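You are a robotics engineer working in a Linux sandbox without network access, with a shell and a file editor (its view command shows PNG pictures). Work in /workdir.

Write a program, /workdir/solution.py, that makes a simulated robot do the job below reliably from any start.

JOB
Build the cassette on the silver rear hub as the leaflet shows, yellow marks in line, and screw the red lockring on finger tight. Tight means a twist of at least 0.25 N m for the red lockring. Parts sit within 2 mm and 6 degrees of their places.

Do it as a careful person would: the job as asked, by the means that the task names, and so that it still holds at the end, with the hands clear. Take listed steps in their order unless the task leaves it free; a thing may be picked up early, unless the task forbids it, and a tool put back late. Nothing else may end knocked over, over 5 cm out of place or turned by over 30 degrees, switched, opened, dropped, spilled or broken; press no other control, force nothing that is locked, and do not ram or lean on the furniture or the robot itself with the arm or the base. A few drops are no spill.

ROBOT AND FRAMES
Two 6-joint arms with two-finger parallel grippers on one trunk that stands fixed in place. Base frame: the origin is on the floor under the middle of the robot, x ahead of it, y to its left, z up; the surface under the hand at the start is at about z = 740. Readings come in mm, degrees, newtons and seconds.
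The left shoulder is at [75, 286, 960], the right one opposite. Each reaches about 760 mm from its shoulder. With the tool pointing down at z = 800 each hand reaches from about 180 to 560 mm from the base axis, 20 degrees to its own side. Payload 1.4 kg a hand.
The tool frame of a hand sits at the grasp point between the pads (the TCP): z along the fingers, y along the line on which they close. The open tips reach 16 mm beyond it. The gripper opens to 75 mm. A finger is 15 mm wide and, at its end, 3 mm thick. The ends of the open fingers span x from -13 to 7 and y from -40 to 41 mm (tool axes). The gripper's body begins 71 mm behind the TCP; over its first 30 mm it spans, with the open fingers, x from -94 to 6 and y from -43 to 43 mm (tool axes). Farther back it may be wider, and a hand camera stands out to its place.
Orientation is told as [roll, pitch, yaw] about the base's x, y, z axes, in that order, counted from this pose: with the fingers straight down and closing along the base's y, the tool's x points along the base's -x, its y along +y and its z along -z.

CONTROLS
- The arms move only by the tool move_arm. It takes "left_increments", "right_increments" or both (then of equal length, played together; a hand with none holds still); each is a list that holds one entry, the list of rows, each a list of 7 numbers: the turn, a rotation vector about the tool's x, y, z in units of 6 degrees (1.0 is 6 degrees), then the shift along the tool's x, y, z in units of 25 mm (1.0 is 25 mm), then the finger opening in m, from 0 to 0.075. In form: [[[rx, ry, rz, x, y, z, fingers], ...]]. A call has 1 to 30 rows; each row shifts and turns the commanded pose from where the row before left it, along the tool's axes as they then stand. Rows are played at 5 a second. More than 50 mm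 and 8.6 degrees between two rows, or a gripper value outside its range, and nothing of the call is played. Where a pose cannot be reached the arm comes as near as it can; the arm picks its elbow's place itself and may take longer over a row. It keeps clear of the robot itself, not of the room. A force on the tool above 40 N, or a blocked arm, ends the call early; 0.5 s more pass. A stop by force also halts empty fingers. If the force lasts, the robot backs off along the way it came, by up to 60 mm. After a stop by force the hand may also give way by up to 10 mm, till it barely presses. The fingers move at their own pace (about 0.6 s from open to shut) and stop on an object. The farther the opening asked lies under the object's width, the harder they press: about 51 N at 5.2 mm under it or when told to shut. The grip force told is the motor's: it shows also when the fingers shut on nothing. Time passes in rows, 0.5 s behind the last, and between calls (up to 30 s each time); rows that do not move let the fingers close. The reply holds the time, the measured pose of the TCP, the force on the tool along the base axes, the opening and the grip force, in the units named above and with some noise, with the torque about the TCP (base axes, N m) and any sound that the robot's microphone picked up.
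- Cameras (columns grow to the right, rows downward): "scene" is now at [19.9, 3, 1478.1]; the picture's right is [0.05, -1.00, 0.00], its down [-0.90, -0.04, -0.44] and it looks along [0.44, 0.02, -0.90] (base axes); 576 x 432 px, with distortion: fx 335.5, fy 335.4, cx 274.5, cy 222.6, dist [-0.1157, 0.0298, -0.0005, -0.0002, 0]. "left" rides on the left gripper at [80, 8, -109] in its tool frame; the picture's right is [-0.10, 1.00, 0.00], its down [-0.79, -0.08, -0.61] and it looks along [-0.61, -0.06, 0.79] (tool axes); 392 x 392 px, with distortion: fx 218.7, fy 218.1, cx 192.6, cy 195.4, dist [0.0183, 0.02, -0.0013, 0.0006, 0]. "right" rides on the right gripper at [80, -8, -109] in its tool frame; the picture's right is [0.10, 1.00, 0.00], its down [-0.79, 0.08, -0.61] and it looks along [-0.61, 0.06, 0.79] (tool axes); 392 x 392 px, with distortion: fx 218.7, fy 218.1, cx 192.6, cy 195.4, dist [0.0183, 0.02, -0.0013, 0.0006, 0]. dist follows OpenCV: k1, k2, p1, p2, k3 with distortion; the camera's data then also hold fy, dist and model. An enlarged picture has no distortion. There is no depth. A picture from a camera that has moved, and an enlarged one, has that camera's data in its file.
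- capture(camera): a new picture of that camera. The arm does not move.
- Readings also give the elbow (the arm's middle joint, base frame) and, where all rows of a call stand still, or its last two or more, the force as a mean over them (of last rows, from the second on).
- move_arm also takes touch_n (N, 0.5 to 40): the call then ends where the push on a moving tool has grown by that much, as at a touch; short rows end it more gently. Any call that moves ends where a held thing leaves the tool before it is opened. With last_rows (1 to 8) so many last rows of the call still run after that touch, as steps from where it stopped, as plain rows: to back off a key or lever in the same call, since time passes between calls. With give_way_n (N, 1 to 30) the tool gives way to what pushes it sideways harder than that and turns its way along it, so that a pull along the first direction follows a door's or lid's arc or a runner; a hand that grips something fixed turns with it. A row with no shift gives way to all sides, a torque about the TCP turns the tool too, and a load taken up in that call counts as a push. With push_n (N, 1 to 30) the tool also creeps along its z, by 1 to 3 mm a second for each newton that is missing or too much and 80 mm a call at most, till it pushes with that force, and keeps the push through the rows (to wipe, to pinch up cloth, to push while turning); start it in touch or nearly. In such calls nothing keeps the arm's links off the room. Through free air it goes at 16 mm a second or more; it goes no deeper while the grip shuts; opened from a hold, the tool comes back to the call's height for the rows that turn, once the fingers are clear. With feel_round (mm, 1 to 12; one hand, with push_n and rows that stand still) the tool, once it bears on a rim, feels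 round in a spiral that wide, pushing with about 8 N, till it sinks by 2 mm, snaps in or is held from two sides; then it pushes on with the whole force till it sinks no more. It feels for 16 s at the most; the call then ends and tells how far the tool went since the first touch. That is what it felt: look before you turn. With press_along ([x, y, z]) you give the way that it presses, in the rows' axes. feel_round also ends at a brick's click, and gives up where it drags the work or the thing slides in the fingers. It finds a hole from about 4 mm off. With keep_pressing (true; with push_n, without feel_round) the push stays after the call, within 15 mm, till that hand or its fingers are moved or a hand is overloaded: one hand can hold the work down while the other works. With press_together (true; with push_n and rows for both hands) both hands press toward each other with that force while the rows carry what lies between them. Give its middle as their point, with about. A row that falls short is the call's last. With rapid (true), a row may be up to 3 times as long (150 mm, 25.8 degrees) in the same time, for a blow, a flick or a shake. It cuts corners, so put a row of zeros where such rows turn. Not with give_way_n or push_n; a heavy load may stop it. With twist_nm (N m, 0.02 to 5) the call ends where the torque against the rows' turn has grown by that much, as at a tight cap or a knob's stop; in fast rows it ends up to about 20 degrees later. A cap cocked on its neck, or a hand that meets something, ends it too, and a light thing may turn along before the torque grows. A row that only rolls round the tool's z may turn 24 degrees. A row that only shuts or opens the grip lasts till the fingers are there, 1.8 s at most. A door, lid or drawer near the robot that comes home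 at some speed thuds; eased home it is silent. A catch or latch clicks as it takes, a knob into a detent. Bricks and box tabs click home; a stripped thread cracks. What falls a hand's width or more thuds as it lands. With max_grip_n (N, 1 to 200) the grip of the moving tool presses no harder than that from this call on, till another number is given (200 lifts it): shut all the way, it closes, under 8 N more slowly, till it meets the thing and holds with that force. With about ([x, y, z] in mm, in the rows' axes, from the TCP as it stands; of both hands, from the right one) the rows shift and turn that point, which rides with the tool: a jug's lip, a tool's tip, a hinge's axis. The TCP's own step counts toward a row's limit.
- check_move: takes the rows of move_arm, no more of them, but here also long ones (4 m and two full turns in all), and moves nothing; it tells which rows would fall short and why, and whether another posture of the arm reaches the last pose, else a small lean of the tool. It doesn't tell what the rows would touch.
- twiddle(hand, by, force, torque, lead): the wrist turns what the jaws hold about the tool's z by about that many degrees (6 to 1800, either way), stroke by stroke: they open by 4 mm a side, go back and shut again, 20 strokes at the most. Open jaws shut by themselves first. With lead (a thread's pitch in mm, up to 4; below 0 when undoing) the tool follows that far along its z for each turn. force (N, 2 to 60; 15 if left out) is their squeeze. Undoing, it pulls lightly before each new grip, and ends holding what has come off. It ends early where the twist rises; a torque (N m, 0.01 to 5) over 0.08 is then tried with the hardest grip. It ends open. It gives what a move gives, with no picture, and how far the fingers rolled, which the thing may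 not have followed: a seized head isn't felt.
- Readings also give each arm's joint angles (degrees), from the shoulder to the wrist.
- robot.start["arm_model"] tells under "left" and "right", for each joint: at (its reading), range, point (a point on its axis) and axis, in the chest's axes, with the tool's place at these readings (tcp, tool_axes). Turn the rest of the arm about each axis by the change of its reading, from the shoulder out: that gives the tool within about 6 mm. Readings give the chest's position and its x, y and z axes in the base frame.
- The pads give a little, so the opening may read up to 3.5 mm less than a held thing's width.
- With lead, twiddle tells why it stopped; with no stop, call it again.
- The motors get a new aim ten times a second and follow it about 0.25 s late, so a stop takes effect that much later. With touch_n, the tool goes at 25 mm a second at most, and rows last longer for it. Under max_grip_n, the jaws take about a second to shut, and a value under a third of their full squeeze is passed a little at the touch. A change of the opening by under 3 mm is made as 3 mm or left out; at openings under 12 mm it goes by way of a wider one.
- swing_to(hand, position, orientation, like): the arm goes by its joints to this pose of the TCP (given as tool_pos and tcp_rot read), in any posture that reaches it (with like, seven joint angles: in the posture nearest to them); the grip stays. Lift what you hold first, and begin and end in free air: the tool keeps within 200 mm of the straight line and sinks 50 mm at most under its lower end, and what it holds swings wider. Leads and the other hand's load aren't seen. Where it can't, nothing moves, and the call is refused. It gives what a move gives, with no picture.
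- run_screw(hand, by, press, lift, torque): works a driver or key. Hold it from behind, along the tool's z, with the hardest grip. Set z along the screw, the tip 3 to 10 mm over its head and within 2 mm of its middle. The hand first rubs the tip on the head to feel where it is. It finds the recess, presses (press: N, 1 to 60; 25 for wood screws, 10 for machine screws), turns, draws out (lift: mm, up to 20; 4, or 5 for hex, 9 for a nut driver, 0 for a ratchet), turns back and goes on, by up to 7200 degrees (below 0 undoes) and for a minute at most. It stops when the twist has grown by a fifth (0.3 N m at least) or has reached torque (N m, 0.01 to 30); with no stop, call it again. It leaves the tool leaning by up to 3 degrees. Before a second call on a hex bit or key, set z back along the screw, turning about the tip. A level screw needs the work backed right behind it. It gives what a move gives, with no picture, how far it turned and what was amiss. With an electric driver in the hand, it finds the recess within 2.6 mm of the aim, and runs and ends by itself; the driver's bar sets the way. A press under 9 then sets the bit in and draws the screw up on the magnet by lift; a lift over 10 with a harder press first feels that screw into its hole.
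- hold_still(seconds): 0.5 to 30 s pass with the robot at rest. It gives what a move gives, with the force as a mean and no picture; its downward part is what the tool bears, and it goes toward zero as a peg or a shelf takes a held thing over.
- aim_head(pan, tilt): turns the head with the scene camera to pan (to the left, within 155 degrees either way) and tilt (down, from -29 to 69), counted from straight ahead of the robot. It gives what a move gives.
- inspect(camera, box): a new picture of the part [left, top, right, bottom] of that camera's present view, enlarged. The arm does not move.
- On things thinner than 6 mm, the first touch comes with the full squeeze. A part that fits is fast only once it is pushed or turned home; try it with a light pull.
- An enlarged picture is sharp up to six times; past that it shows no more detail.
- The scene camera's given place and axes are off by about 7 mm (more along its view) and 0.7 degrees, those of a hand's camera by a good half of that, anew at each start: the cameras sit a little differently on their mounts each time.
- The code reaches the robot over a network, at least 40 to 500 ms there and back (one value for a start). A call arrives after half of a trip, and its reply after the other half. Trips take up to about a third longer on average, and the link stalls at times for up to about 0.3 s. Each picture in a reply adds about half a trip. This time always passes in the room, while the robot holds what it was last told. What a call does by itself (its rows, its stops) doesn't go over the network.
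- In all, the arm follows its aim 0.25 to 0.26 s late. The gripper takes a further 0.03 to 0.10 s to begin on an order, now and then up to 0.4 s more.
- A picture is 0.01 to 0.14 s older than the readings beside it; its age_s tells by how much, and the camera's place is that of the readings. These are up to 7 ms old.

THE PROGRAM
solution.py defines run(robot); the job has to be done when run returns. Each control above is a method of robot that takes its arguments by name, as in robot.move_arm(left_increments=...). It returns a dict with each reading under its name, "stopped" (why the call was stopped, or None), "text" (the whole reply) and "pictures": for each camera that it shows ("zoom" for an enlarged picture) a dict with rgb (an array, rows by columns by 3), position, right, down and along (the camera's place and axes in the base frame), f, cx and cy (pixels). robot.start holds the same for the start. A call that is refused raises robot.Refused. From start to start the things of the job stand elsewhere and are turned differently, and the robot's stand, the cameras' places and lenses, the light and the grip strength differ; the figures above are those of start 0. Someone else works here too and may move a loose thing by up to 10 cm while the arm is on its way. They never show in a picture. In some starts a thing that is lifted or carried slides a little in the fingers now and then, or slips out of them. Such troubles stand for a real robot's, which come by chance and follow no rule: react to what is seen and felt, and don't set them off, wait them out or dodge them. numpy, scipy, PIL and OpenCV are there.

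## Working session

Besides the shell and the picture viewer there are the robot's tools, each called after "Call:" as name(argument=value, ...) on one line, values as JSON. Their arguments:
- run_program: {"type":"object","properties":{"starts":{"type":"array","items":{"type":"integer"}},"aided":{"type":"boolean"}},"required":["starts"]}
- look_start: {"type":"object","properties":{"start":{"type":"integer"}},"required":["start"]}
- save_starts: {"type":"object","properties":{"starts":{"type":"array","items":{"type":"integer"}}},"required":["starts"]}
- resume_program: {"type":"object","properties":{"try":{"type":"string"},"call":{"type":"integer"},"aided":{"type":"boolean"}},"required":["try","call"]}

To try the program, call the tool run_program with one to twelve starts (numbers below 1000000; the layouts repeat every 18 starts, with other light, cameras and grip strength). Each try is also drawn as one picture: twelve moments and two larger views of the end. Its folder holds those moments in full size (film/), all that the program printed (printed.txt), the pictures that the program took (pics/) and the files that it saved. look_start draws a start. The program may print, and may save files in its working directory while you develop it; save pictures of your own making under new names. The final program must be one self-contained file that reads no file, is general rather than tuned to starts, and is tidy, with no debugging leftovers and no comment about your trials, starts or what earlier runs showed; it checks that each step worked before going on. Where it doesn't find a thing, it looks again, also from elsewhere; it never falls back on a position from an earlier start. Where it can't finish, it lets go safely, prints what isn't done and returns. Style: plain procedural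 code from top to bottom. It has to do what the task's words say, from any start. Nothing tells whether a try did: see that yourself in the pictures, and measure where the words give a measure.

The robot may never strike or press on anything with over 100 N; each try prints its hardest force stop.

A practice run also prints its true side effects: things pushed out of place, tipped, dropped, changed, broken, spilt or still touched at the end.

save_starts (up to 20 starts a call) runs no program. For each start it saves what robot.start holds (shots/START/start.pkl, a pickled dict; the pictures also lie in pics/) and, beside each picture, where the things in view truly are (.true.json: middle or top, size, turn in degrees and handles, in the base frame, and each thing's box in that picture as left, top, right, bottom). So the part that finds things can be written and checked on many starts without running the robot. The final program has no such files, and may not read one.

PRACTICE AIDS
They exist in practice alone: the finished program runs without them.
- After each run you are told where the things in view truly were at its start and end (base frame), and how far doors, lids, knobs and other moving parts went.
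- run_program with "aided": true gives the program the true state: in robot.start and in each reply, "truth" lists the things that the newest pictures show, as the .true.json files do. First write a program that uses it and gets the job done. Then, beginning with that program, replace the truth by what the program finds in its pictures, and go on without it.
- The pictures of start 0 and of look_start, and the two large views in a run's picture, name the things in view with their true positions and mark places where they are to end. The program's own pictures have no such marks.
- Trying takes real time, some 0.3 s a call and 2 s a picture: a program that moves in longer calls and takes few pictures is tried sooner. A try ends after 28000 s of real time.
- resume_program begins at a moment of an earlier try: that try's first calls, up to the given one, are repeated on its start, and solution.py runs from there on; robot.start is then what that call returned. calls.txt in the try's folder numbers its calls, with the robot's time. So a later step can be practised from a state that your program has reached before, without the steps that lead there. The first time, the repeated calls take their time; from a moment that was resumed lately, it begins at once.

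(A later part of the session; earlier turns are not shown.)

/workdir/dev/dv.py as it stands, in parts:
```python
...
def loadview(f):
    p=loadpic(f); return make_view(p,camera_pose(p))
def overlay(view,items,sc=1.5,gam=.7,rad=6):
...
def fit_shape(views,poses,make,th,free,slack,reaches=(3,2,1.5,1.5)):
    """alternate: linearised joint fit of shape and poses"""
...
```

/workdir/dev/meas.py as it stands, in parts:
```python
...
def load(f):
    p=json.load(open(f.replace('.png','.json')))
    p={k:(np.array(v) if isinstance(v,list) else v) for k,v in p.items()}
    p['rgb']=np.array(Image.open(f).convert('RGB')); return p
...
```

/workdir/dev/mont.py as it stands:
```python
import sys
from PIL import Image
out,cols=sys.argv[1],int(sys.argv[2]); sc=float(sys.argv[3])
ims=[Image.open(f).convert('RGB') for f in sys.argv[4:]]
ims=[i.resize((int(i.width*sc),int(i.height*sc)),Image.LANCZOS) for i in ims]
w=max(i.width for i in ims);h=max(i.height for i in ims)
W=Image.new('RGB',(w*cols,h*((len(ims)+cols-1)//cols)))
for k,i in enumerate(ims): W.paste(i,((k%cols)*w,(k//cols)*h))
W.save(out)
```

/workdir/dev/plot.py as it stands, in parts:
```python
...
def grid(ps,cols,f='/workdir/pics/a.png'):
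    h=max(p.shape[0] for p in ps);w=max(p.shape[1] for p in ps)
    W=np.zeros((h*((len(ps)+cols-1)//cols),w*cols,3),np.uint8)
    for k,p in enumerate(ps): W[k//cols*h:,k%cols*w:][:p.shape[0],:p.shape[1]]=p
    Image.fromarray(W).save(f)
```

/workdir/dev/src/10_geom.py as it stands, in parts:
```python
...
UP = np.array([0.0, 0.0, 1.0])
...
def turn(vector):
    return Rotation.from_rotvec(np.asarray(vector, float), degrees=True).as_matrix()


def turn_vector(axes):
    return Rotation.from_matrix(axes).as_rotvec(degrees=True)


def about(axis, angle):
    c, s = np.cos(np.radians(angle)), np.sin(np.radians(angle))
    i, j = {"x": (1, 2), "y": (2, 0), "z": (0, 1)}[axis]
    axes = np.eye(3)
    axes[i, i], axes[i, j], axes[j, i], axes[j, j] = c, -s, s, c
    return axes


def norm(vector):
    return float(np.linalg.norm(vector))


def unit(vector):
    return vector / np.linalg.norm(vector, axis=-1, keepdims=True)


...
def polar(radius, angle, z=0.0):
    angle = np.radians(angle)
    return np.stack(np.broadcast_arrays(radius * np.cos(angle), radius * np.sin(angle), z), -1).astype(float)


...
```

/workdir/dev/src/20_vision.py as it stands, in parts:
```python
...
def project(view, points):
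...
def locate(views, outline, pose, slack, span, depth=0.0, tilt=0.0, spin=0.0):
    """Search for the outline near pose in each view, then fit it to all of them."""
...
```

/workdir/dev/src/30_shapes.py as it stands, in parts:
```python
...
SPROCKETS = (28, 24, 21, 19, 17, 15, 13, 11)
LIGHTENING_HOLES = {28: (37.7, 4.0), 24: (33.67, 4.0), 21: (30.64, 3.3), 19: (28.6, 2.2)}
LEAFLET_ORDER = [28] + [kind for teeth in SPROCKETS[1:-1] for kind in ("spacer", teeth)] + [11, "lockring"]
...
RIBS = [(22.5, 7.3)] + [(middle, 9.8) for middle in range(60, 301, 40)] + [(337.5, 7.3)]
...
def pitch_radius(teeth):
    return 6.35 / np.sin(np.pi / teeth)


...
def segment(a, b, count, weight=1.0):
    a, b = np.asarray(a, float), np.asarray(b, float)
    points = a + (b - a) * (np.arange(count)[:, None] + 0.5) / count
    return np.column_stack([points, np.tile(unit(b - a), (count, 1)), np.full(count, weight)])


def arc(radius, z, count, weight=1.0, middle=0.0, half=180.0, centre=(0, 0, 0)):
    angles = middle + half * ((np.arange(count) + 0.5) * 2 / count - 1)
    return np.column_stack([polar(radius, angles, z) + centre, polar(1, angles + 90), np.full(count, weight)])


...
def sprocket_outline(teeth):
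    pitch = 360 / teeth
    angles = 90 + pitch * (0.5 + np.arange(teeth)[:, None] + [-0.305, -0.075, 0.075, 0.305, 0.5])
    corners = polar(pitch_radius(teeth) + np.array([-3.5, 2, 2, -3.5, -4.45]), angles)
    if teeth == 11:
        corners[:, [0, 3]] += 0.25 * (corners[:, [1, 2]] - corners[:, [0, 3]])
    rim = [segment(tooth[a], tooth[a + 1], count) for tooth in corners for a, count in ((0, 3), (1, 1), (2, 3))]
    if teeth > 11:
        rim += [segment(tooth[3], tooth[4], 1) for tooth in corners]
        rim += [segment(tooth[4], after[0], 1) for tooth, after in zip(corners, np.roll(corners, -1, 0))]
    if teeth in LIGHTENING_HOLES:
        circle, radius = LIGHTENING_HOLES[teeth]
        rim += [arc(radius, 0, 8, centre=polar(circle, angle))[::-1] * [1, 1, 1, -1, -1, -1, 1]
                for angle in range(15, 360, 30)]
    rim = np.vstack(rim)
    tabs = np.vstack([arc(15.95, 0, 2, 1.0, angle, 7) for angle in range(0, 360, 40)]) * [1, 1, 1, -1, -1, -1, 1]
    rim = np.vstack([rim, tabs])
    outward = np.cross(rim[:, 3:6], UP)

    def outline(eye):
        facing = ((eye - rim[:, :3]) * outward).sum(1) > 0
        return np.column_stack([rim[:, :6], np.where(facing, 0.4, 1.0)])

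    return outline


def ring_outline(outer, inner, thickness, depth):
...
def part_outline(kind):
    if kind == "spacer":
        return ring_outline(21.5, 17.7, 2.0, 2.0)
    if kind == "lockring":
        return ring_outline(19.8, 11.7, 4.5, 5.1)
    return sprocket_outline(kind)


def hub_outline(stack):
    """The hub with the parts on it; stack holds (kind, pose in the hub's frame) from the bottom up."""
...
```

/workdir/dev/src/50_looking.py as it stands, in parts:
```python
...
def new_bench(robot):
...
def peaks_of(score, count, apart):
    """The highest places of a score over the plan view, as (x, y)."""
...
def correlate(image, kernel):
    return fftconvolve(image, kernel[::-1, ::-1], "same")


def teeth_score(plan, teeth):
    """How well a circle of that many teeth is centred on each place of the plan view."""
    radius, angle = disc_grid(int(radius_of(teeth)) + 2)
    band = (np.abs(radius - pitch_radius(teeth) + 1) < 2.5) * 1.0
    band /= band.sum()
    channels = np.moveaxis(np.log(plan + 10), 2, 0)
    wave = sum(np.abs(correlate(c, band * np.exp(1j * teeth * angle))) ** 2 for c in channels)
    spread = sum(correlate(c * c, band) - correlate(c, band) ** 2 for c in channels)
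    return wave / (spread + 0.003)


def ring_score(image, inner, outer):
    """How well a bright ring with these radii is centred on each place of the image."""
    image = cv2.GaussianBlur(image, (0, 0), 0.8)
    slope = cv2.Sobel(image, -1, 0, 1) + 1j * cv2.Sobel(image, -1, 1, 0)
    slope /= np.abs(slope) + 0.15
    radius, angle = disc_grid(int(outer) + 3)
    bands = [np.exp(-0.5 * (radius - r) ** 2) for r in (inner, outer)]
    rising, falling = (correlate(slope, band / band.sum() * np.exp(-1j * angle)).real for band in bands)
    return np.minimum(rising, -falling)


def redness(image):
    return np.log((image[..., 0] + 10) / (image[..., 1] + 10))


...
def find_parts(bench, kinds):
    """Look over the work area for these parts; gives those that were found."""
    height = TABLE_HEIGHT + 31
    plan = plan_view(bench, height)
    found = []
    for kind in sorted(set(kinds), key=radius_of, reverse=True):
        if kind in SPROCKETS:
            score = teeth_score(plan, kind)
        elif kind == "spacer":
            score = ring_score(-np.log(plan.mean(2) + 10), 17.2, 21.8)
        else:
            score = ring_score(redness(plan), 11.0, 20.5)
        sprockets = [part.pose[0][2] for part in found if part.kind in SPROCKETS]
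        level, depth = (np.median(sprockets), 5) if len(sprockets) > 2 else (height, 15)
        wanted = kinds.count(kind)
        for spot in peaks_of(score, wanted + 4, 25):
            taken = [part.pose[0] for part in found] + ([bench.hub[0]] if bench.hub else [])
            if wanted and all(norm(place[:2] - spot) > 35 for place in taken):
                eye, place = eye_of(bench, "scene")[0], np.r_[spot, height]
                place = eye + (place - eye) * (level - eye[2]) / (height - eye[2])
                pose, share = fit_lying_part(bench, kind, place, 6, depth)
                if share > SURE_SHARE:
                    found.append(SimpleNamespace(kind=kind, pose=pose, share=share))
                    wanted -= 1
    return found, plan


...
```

View /workdir/pics/a.png

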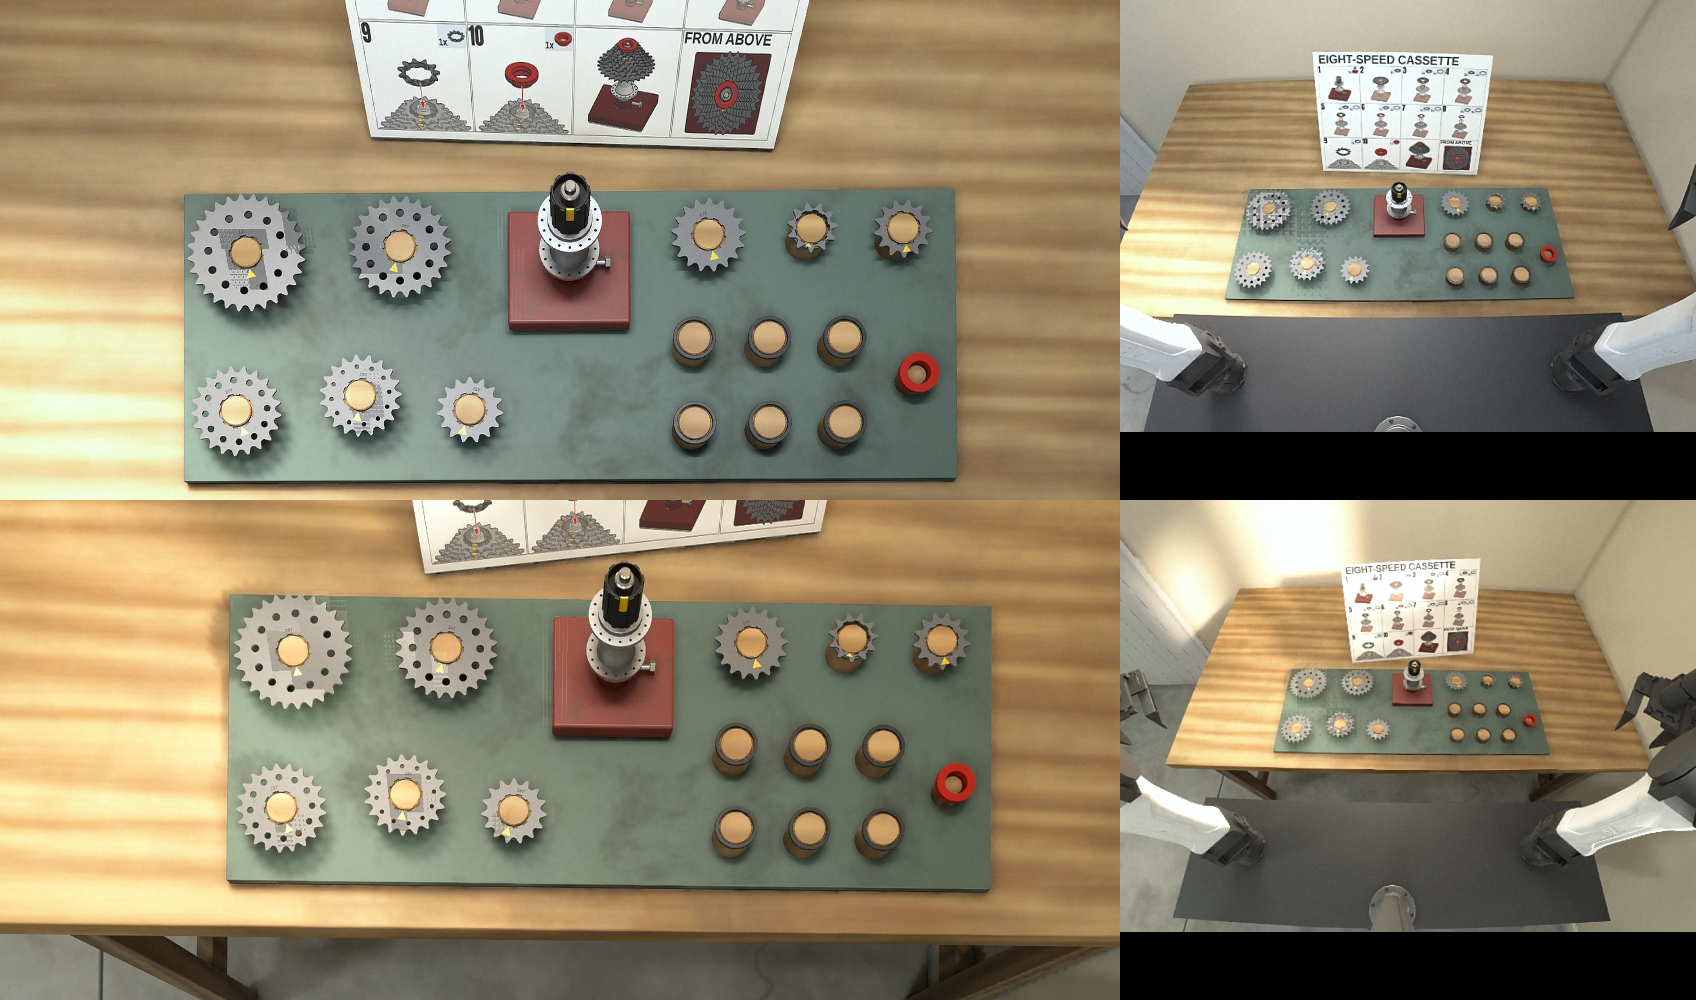

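```bash
cd /workdir; cat > /tmp/a.py <<'E'
exec(open('dev/dv.py').read())
from scipy.optimize import least_squares
LAY={28:(15,325,-78),24:(20,170,-105),21:(-145,335,-70),19:(-130,210,-98),15:(-145,100,-108),17:(30,-140,-76),11:(35,-243,-102),13:(35,-335,-81)}
for st,hub in ((0,(435,-5)),(14,(535,-55))):
    plan=np.array(Image.open(f'runs/010_start{st}/plan.png')).astype(np.float32)
    for N in SPROCKETS:
        sc=teeth_score(plan,N); pk=peaks_of(sc,3,25); print(N,[(p-hub,round(float(sc[int(p[0]-190),int(p[1]+560)]),2)) for p in pk])
    sc=ring_score(-np.log(plan.mean(2) + 10), 17.2, 21.8); print([(p-hub,round(float(sc[int(p[0]-190),int(p[1]+560)]),2)) for p in peaks_of(sc,9,25)])
    sc=ring_score(redness(plan), 11.0, 20.5); print([(p-hub,round(float(sc[int(p[0]-190),int(p[1]+560)]),2)) for p in peaks_of(sc,3,25)])
E
python3 /tmp/a.py; python3 dev/mont.py pics/a.png 4 .75 $(ls runs/010_start0/pics/*zoom.png | tail -24 | head -16)
```

```text
28 [(array([-156.,   74.]), 0.46), (array([   5., -150.]), 0.46), (array([   2., -238.]), 0.38)]
24 [(array([  8., 165.]), 0.2), (array([   5., -145.]), 0.11), (array([-174.,   95.]), 0.08)]
21 [(array([-156.,  328.]), 0.14), (array([-137.,  207.]), 0.07), (array([  11., -145.]), 0.07)]
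19 [(array([-141.,  204.]), 0.17), (array([  25., -144.]), 0.08), (array([-160.,  325.]), 0.07)]
17 [(array([  20., -144.]), 0.18), (array([-151.,   96.]), 0.08), (array([-165.,  327.]), 0.08)]
15 [(array([-155.,   95.]), 0.19), (array([  15., -143.]), 0.08), (array([  30., -341.]), 0.07)]
13 [(array([  26., -339.]), 0.18), (array([-151.,   96.]), 0.08), (array([-20., 297.]), 0.08)]
11 [(array([  28., -248.]), 0.16), (array([-20., 292.]), 0.08), (array([  21., -338.]), 0.08)]
[(array([ -84., -279.]), 0.59), (array([ -85., -204.]), 0.52), (array([57., -6.]), 0.52), (array([ -86., -130.]), 0.44), (array([-169., -280.]), 0.43), (array([-168., -203.]), 0.3), (array([-121., -353.]), 0.29), (array([  14., -242.]), 0.28), (array([ 123., -197.]), 0.28)]
[(array([-119., -353.]), 0.68), (array([ 140., -176.]), 0.28), (array([ 180., -147.]), 0.26)]
28 [(array([  -7., -139.]), 0.5), (array([-159.,   80.]), 0.49), (array([ -10., -229.]), 0.37)]
24 [(array([  7., 168.]), 0.21), (array([  -2., -138.]), 0.12), (array([-146.,  335.]), 0.09)]
21 [(array([-153.,  333.]), 0.22), (array([-135.,  210.]), 0.11), (array([ -9., 330.]), 0.06)]
19 [(array([-140.,  209.]), 0.26), (array([-157.,  331.]), 0.08), (array([  17., -137.]), 0.08)]
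17 [(array([  12., -137.]), 0.18), (array([-152.,  102.]), 0.09), (array([-162.,  332.]), 0.08)]
15 [(array([-156.,  101.]), 0.22), (array([-131.,  210.]), 0.1), (array([   7., -137.]), 0.09)]
13 [(array([  14., -328.]), 0.18), (array([-161.,  100.]), 0.09), (array([-25., 332.]), 0.08)]
11 [(array([  17., -239.]), 0.16), (array([   9., -326.]), 0.09), (array([  3., 286.]), 0.08)]
[(array([ -93., -269.]), 0.65), (array([ -91., -121.]), 0.64), (array([ -93., -195.]), 0.64), (array([-176., -268.]), 0.59), (array([-176., -195.]), 0.57), (array([-175., -121.]), 0.48), (array([-14.,  -1.]), 0.34), (array([68., -9.]), 0.32), (array([   3., -232.]), 0.23)]
[(array([-130., -340.]), 0.61), (array([-140.,  213.]), 0.26), (array([-62.,  44.]), 0.23)]
```

View /workdir/pics/a.png

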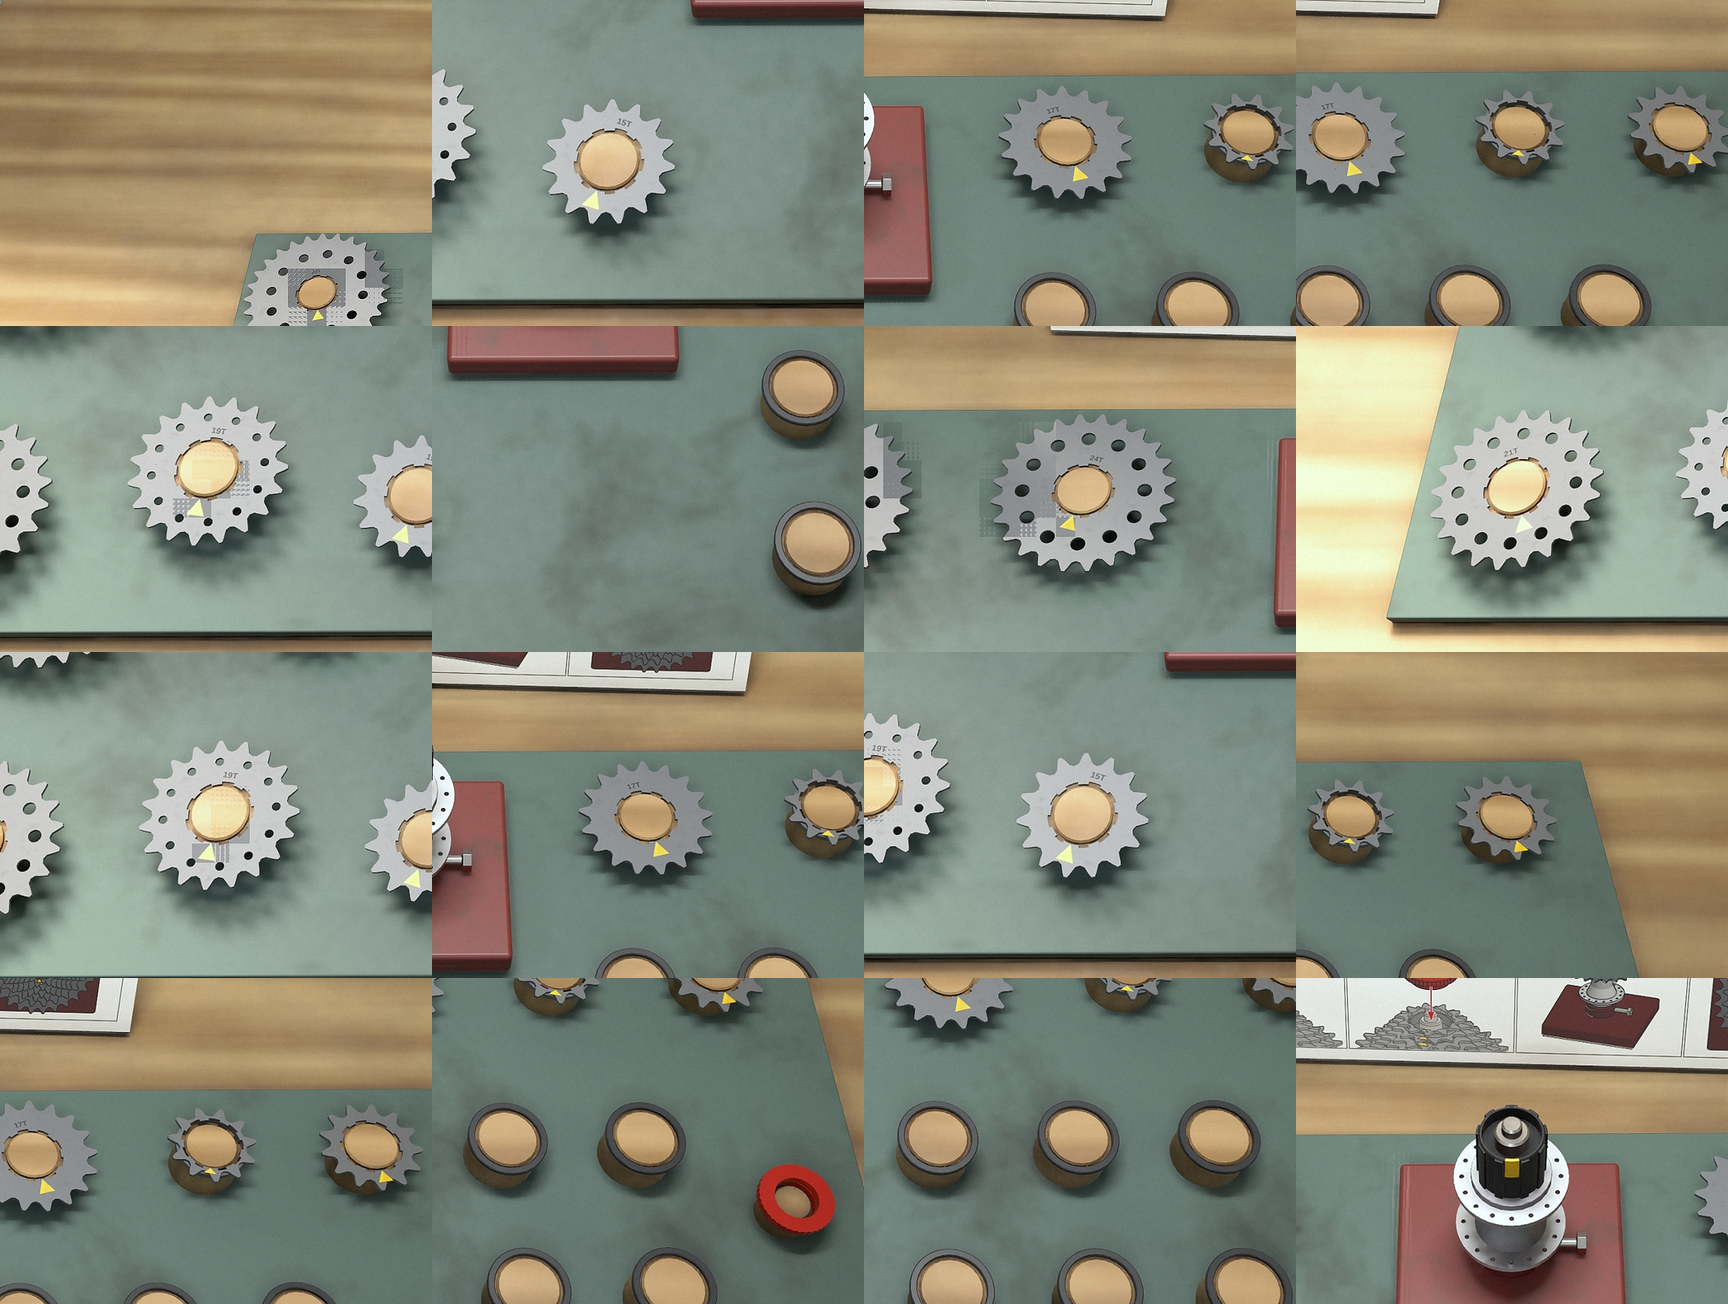

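```bash
cd /workdir; python3 - <<'E'
s=open('dev/src/50_looking.py').read()
s=s.replace('''    wave = sum(np.abs(correlate(c, band * np.exp(1j * teeth * angle))) ** 2 for c in channels)
''','''    kernel = band * np.exp(1j * teeth * angle)
    wave = sum(np.abs(correlate(c, kernel - band * kernel.sum())) ** 2 for c in channels)
''').replace("return np.minimum(rising, -falling)","return rising - falling").replace("17.2, 21.8)","16.8, 21.8)").replace("wanted + 4","wanted + 8")
s=s.replace('''sorted(set(kinds), key=radius_of, reverse=True)''','''[kind for kind in (*SPROCKETS, "lockring", "spacer") if kind in kinds]''')
open('dev/src/50_looking.py','w').write(s)
E
cat > /tmp/a.py <<'E'
exec(open('dev/dv.py').read())
from scipy.optimize import least_squares
LAY={28:(15,325,-78),24:(20,170,-105),21:(-145,335,-70),19:(-130,210,-98),15:(-145,100,-108),17:(30,-140,-76),11:(35,-243,-102),13:(35,-335,-81)}
def mk_for(N):
  def mk(t):
    pitch=360/N;Rp=pitch_radius(N)
    angles = 90 + pitch * (0.5 + np.arange(N)[:, None] + [-t['b'], -t['a'], t['a'], t['b'], 0.5])
    c = polar(Rp + np.array([t['rb'], t['ra'], t['ra'], t['rb'], t['rc']]), angles)
    rim = [segment(k[a], k[a + 1], n) for k in c for a, n in ((0, 3), (1, 1), (2, 3))]
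    if N>11:
        rim += [segment(k[3], k[4], 1) for k in c]+[segment(k[4], a[0], 1) for k, a in zip(c, np.roll(c, -1, 0))]
    if N in LIGHTENING_HOLES:
        rim += [arc(t['h'], 0, 8, centre=polar(t['H'], a))* [1, 1, 1, -1, -1, -1, 1] for a in range(15, 360, 30)]
    rim=np.vstack(rim+[arc(t['tab'], 0, 2, 1.0, a, 7)* [1, 1, 1, -1, -1, -1, 1] for a in range(0, 360, 40)]+[arc(t['no'], 0, 2, 1.0, a, 7)* [1, 1, 1, -1, -1, -1, 1] for a in range(60, 301, 40)])
    out=np.cross(rim[:,3:6],UP)
    return lambda eye:np.c_[rim[:,:6],np.where(((eye-rim[:,:3])*out).sum(1)>0,.4,1)]
  return mk
for st,hub in ((0,(435,-5)),(14,(535,-55))):
    plan=np.array(Image.open(f'runs/010_start{st}/plan.png')).astype(np.float32)
    sc=ring_score(-np.log(plan.mean(2) + 10), 16.8, 21.8); print([(p-hub,round(float(sc[int(p[0]-190),int(p[1]+560)]),2)) for p in peaks_of(sc,10,25)])
    V=[loadview(f) for f in sorted(glob.glob(f'runs/010_start{st}/pics/*zoom.png'))[4:]]
    S={}
    for N,(x,y,a) in LAY.items():
        X=np.array([hub[0]+x-8,hub[1]+y,775.])
        v=min(V,key=lambda v:norm(project(v,X)-[288,217])-v['f'][0]*.2)
        S[N]=(v,locate([v],part_outline(N),(X,about('z',a-90)),[20,20,20,1,1,5],15,10)[0],np.array([hub[0]+x,hub[1]+y,773.6 if N==11 else 770.7]))
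    eye=V[0]['pose'][0]
    def T(x,P): return eye+x[:3]+turn(x[3:])@(P-eye)
    r=least_squares(lambda x:np.concatenate([np.cross(unit(p[0]-eye),T(x,P)-eye) for v,p,P in S.values()]+[x[3:]*.1]),np.zeros(6)); print(r.x,r.fun.std())
    for N,(v,p,P) in S.items():
        Q=T(r.x,P); d=norm(Q-eye); p0=(eye+unit(p[0]-eye)*d,p[1]); print(N,'depth bias',round(norm(p[0]-eye)-d,1),turn_vector(p[1]@(turn(r.x[3:])@about('z',LAY[N][2]-90)).T),end=' ')
        H=LIGHTENING_HOLES.get(N,(0,0))
        th=dict(a=.075,b=.305,ra=2,rb=-3.5,rc=-4.45,H=H[0],h=H[1],tab=15.95,no=17.35)
        fit_shape([v],[p0],mk_for(N),th,['ra','rb','rc','H','h','tab','no','a'],[.01,.01,.01,1,1,1])
E
python3 /tmp/a.py
```

```text
[(array([ -84., -279.]), 1.22), (array([58., -6.]), 1.18), (array([-169., -280.]), 1.07), (array([ -85., -204.]), 1.06), (array([ -86., -129.]), 0.88), (array([-171., -205.]), 0.79), (array([ 5., -5.]), 0.68), (array([ 122., -197.]), 0.6), (array([-172., -130.]), 0.6), (array([-212.,  361.]), 0.57)]
[-4.37 -2.41 -0.   -0.29  0.39  0.19] 0.04912961245986962
28 depth bias -12.3 [ 0.2  -0.03  0.09] {'a': 0.07, 'b': 0.3, 'ra': 2.82, 'rb': -2.58, 'rc': -3.77, 'H': 38.23, 'h': 3.79, 'tab': 16.26, 'no': 17.65} share 0.99
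24 depth bias -14.6 [0.03 0.07 0.02] {'a': 0.07, 'b': 0.3, 'ra': 2.94, 'rb': -2.55, 'rc': -3.75, 'H': 34.24, 'h': 3.94, 'tab': 16.15, 'no': 17.7} share 1.0
21 depth bias -16.2 [-0.01 -0.01 -0.04] {'a': 0.07, 'b': 0.3, 'ra': 2.93, 'rb': -2.59, 'rc': -3.75, 'H': 31.2, 'h': 3.26, 'tab': 16.13, 'no': 17.67} share 1.0
19 depth bias -16.6 [0.1  0.04 0.02] {'a': 0.07, 'b': 0.3, 'ra': 2.93, 'rb': -2.59, 'rc': -3.76, 'H': 29.17, 'h': 2.13, 'tab': 16.18, 'no': 17.66} share 1.0
15 depth bias -18.9 [ 0.15 -0.3   0.02] {'a': 0.07, 'b': 0.3, 'ra': 2.86, 'rb': -2.62, 'rc': -3.89, 'H': 0.0, 'h': 0.0, 'tab': 16.17, 'no': 17.67} share 1.0
17 depth bias -20.0 [ 0.1  -0.13  0.08] {'a': 0.07, 'b': 0.3, 'ra': 2.9, 'rb': -2.58, 'rc': -3.8, 'H': 0.0, 'h': 0.0, 'tab': 16.09, 'no': 17.69} share 1.0
11 depth bias -21.6 [ 0.16 -0.42  0.2 ] {'a': 0.07, 'b': 0.3, 'ra': 2.76, 'rb': -2.72, 'rc': -4.45, 'H': 0.0, 'h': 0.0, 'tab': 16.29, 'no': 17.54} share 1.0
13 depth bias -23.1 [ 0.1  -0.19  0.15] {'a': 0.07, 'b': 0.3, 'ra': 2.79, 'rb': -2.68, 'rc': -3.88, 'H': 0.0, 'h': 0.0, 'tab': 16.19, 'no': 17.72} share 1.0
[(array([ -93., -269.]), 1.39), (array([ -92., -195.]), 1.36), (array([-176., -268.]), 1.33), (array([ -91., -121.]), 1.33), (array([-176., -194.]), 1.17), (array([-176., -121.]), 1.02), (array([69., -9.]), 0.93), (array([-14.,  -1.]), 0.68), (array([   1., -232.]), 0.58), (array([-182.,  315.]), 0.51)]
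[-0.3  -2.4  -5.69  0.52  0.56 -0.47] 0.043234391474892046
28 depth bias -15.7 [-0.07 -0.11 -0.03] {'a': 0.07, 'b': 0.3, 'ra': 2.91, 'rb': -2.34, 'rc': -3.72, 'H': 38.27, 'h': 3.76, 'tab': 14.97, 'no': 17.61} share 0.99
24 depth bias -16.9 [-0.05 -0.14 -0.04] {'a': 0.07, 'b': 0.3, 'ra': 2.94, 'rb': -2.41, 'rc': -3.72, 'H': 34.27, 'h': 3.87, 'tab': 16.23, 'no': 17.63} share 1.0
21 depth bias -15.9 [-0.17 -0.19 -0.1 ] {'a': 0.07, 'b': 0.3, 'ra': 2.84, 'rb': -2.59, 'rc': -3.81, 'H': 31.18, 'h': 3.24, 'tab': 16.21, 'no': 17.63} share 1.0
19 depth bias -17.5 [-0.23 -0.2  -0.11] {'a': 0.07, 'b': 0.3, 'ra': 2.89, 'rb': -2.56, 'rc': -3.78, 'H': 29.18, 'h': 2.1, 'tab': 16.22, 'no': 17.71} share 1.0
15 depth bias -21.0 [-0.28 -0.36 -0.12] {'a': 0.07, 'b': 0.3, 'ra': 2.87, 'rb': -2.53, 'rc': -3.86, 'H': 0.0, 'h': 0.0, 'tab': 16.15, 'no': 17.66} share 1.0
17 depth bias -20.4 [-0.15 -0.26 -0.06] {'a': 0.08, 'b': 0.3, 'ra': 2.8, 'rb': -2.52, 'rc': -3.8, 'H': 0.0, 'h': 0.0, 'tab': 16.25, 'no': 17.68} share 0.99
11 depth bias -21.1 [-0.42 -0.56 -0.03] {'a': 0.08, 'b': 0.3, 'ra': 2.71, 'rb': -2.69, 'rc': -4.45, 'H': 0.0, 'h': 0.0, 'tab': 16.29, 'no': 17.53} share 0.97
13 depth bias -23.0 [-0.33 -0.38 -0.03] {'a': 0.08, 'b': 0.3, 'ra': 2.71, 'rb': -2.66, 'rc': -3.92, 'H': 0.0, 'h': 0.0, 'tab': 15.01, 'no': 17.6} share 0.95
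```

```bash
cd /workdir; python3 - <<'E'
s=open('dev/src/30_shapes.py').read()
s=s.replace("{28: (37.7, 4.0), 24: (33.67, 4.0), 21: (30.64, 3.3), 19: (28.6, 2.2)}","{28: (38.25, 3.8), 24: (34.25, 3.9), 21: (31.2, 3.25), 19: (29.18, 2.1)}")
s=s.replace("np.array([-3.5, 2, 2, -3.5, -4.45])","np.array([-2.58, 2.87, 2.87, -2.58, -3.78])").replace("arc(15.95, 0, 2","arc(16.2, 0, 2")
s=s.replace('''    tabs = np.vstack([arc(16.2, 0, 2, 1.0, angle, 7) for angle in range(0, 360, 40)]) * [1, 1, 1, -1, -1, -1, 1]
    rim = np.vstack([rim, tabs])
''','''    bore = [arc(16.2, 0, 2, 1.0, angle, 7) for angle in range(0, 360, 40)]
    bore += [arc(17.66, 0, 2, 1.0, angle, 7) for angle, _ in RIBS]
    rim = np.vstack(rim + [np.vstack(bore) * backward])
''').replace("    rim = np.vstack(rim)\n","").replace("[::-1] * [1, 1, 1, -1, -1, -1, 1]\n                for"," * backward for").replace("    pitch = 360 / teeth\n","    pitch, backward = 360 / teeth, [1, 1, 1, -1, -1, -1, 1]\n")
open('dev/src/30_shapes.py','w').write(s)
E
cat > /tmp/a.py <<'E'
exec(open('dev/dv.py').read())
from scipy.optimize import least_squares
LAY={28:(15,325,-78),24:(20,170,-105),21:(-145,335,-70),19:(-130,210,-98),15:(-145,100,-108),17:(30,-140,-76),11:(35,-243,-102),13:(35,-335,-81)}
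ims=[]
for st,hub in ((0,(435,-5)),(14,(535,-55))):
    V=[loadview(f) for f in sorted(glob.glob(f'runs/010_start{st}/pics/*zoom.png'))[4:]]
    S={}
    def best(X): return min(V,key=lambda v:norm(project(v,X)-[288,217])-v['f'][0]*.2)
    for N,(x,y,a) in LAY.items():
        X=np.array([hub[0]+x-8,hub[1]+y,770.]); v=best(X)
        S[N]=(v,locate([v],part_outline(N),(X,about('z',a-90)),[20,20,20,1,1,5],15,10)[0],np.array([hub[0]+x,hub[1]+y,773.8 if N==11 else 770.8]))
    eye=V[0]['pose'][0]
    def T(x,P): return eye+x[:3]+turn(x[3:])@(P-eye)
    r=least_squares(lambda x:np.concatenate([np.cross(unit(p[0]-eye),T(x,P)-eye) for v,p,P in S.values()]+[x[3:]*.1]),np.zeros(6)); print(r.x,r.fun.std())
    print([round(norm(p[0]-eye)-norm(T(r.x,P)-eye),1) for v,p,P in S.values()])
    mk=lambda t:ring_outline(t['o'],t['i'],t['t'],t['d'])
    for x,y,z,th in [(x,y,773.8,dict(o=21.5,i=17.7,t=2,d=2)) for x in(-75,-160) for y in(-125,-275)]+[(-110,-350,771,dict(o=19.8,i=11.7,t=4.5,d=5))]:
        X=T(r.x,np.array([hub[0]+x,hub[1]+y,z])); v=best(X)
        t,p=fit_shape([v],[(X,turn(r.x[3:]))],mk,th,list(th),[.3,.3,.02,.02,.02,1]); print('   ',p[0][0]-X)
        u=project(v,X).astype(int); o=overlay(v,[(mk(t),p[0])],2,rad=6); ims.append(o[max(0,u[1]*2-140):u[1]*2+140,max(0,u[0]*2-160):u[0]*2+160])
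    X=T(r.x,np.array([*hub,880.])); v=best(X)
    p,sh=locate([v],hub_outline([]),(X,about('z',180)),[20,20,20,2,2,5],10,10); print('hub',sh,p[0]-X,norm(p[0]-eye)-norm(X-eye),np.cross(unit(X-eye),p[0]-X),turn_vector(p[1]@(turn(r.x[3:])@about('z',180)).T))
grid(ims,5)
E
python3 /tmp/a.py; python3 - <<'E'
import json,glob
for t in json.load(open(glob.glob('/workdir/shots/6/*scene*true.json')[0] if glob.glob('/workdir/shots/6/*scene*true.json') else glob.glob('/workdir/shots/6/pics/*scene*true.json')[0])): print(t) 
E
```

```text
[-4.28 -2.51 -0.15 -0.29  0.4   0.19] 0.048750351147025736
[0.3, -0.5, -0.1, 0.2, 1.6, 0.1, 3.3, 2.4]
{'o': 21.39, 'i': 18.1, 't': 2.67, 'd': 3.44} share 0.92
    [ 0.15 -0.03  0.  ]
{'o': 21.43, 'i': 17.39, 't': 2.15, 'd': 1.65} share 0.89
    [-0.03  0.1  -0.  ]
{'o': 21.62, 'i': 18.16, 't': 2.0, 'd': 2.0} share 0.98
    [0.04 0.01 0.  ]
{'o': 21.43, 'i': 17.41, 't': 2.39, 'd': 1.83} share 0.87
    [ 0.23 -0.2   0.  ]
{'o': 19.63, 'i': 11.57, 't': 4.3, 'd': 5.35} share 0.97
    [ 0.26 -0.2   0.  ]
hub 0.9169063205333083 [-1.25 -0.03  2.38] -2.6740069526126717 [-0.06 -0.29 -0.03] [0.   0.07 0.15]
[-0.28 -2.59 -5.85  0.53  0.56 -0.47] 0.03842079566495821
[-1.8, -1.6, 0.4, -0.3, 0.6, 0.3, 3.5, 2.7]
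{'o': 21.43, 'i': 17.49, 't': 2.41, 'd': 3.06} share 0.86
    [-0.1   0.07 -0.  ]
{'o': 21.45, 'i': 17.54, 't': 2.04, 'd': 2.3} share 0.89
    [-0.22  0.04 -0.  ]
{'o': 21.43, 'i': 17.35, 't': 2.88, 'd': 4.06} share 0.9
    [0.08 0.05 0.  ]
{'o': 21.46, 'i': 17.42, 't': 2.16, 'd': 2.65} share 0.88
    [-0.11  0.08 -0.  ]
{'o': 19.67, 'i': 11.54, 't': 4.19, 'd': 5.47} share 0.99
    [ 0.07 -0.15  0.  ]
hub 0.8408736764946406 [-2.15  0.29  2.87] -3.5870834927359283 [ 0.02 -0.17  0.04] [0.02 0.1  0.16]
time_s
things
```

View /workdir/pics/a.png

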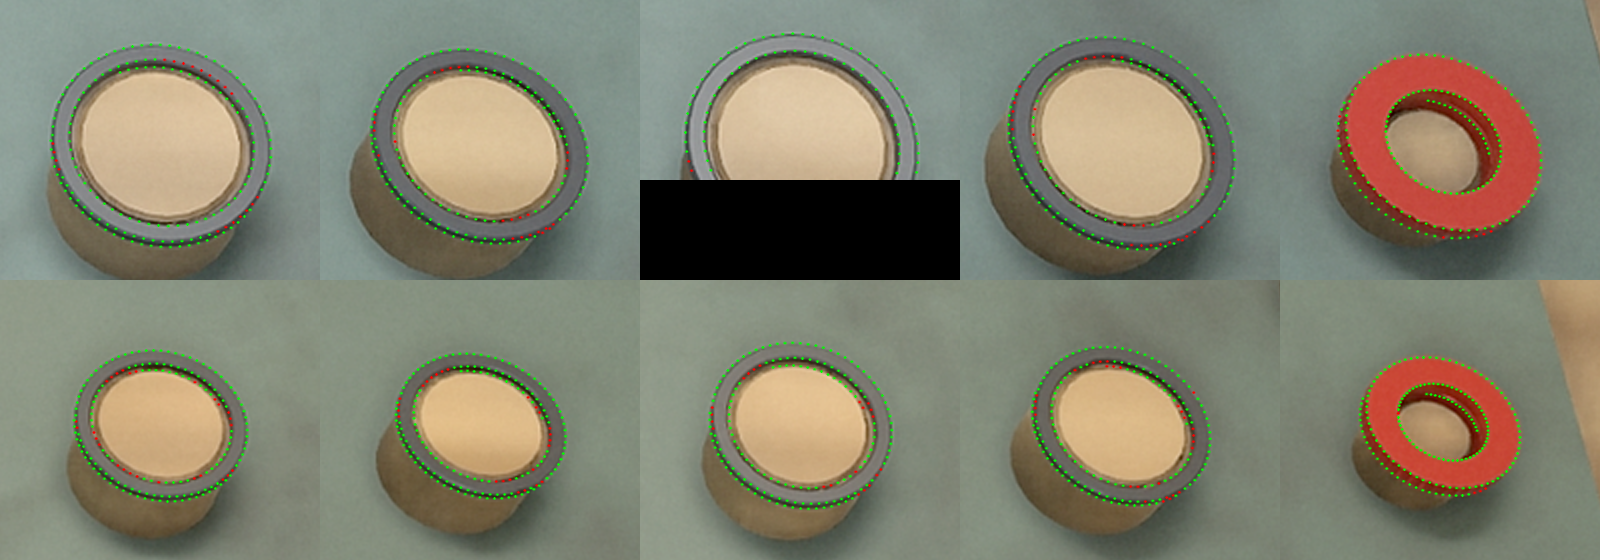

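```bash
cd /workdir; python3 - <<'E'
s=open('dev/src/30_shapes.py').read()
s=s.replace("ring_outline(21.5, 17.7, 2.0, 2.0)","ring_outline(21.45, 17.6, 2.1, 2.2)").replace("ring_outline(19.8, 11.7, 4.5, 5.1)","ring_outline(19.68, 11.58, 4.4, 5.2)")
s=s.replace("polar(pitch_radius(teeth) + np.array([-2.58, 2.87, 2.87, -2.58, -3.78]), angles)","polar(pitch_radius(teeth) - 2.8 / teeth + np.array([-2.43, 3.02, 3.02, -2.43, -3.63]), angles)")
open('dev/src/30_shapes.py','w').write(s)
E
cat > /tmp/a.py <<'E'
exec(open('dev/dv.py').read())
ims=[]
for st in (0,14):
    V=[loadview(f) for f in sorted(glob.glob(f'runs/010_start{st}/pics/*zoom.png'))[:4]]
    S=pickle.load(open(f'shots/{st}/start.pkl','rb'))
    b=new_bench(SimpleNamespace(start=S))
    for h,vs in (('left',V[:2]),('right',V[2:])):
        vs=[{**v,'pose':b.hands[h].given_mount} for v in vs]
        tool, share = locate(vs, finger_outline, (np.zeros(3), np.eye(3)), [4, 4, 4, 0.4, 0.4, 0.4], 8, depth=5); print(tool[0],turn_vector(tool[1]),share)
        ims+=[overlay(v,[(finger_outline,tool)],1.1,gam=.5,rad=10) for v in vs]
grid(ims,4)
E
python3 /tmp/a.py
```

```text
[-3.97  4.36  1.46] [-0.04 -0.01  0.18] 0.43478978639361504
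[-3.06  1.73  4.99] [ 0.18  0.2  -0.28] 0.8617021276595744
[-0.31 -0.32 -1.5 ] [-0.09 -0.02  0.17] 0.8827997242703157
[-0.08 -2.32  0.33] [ 0.03 -0.07  0.08] 0.9204545454545454
```

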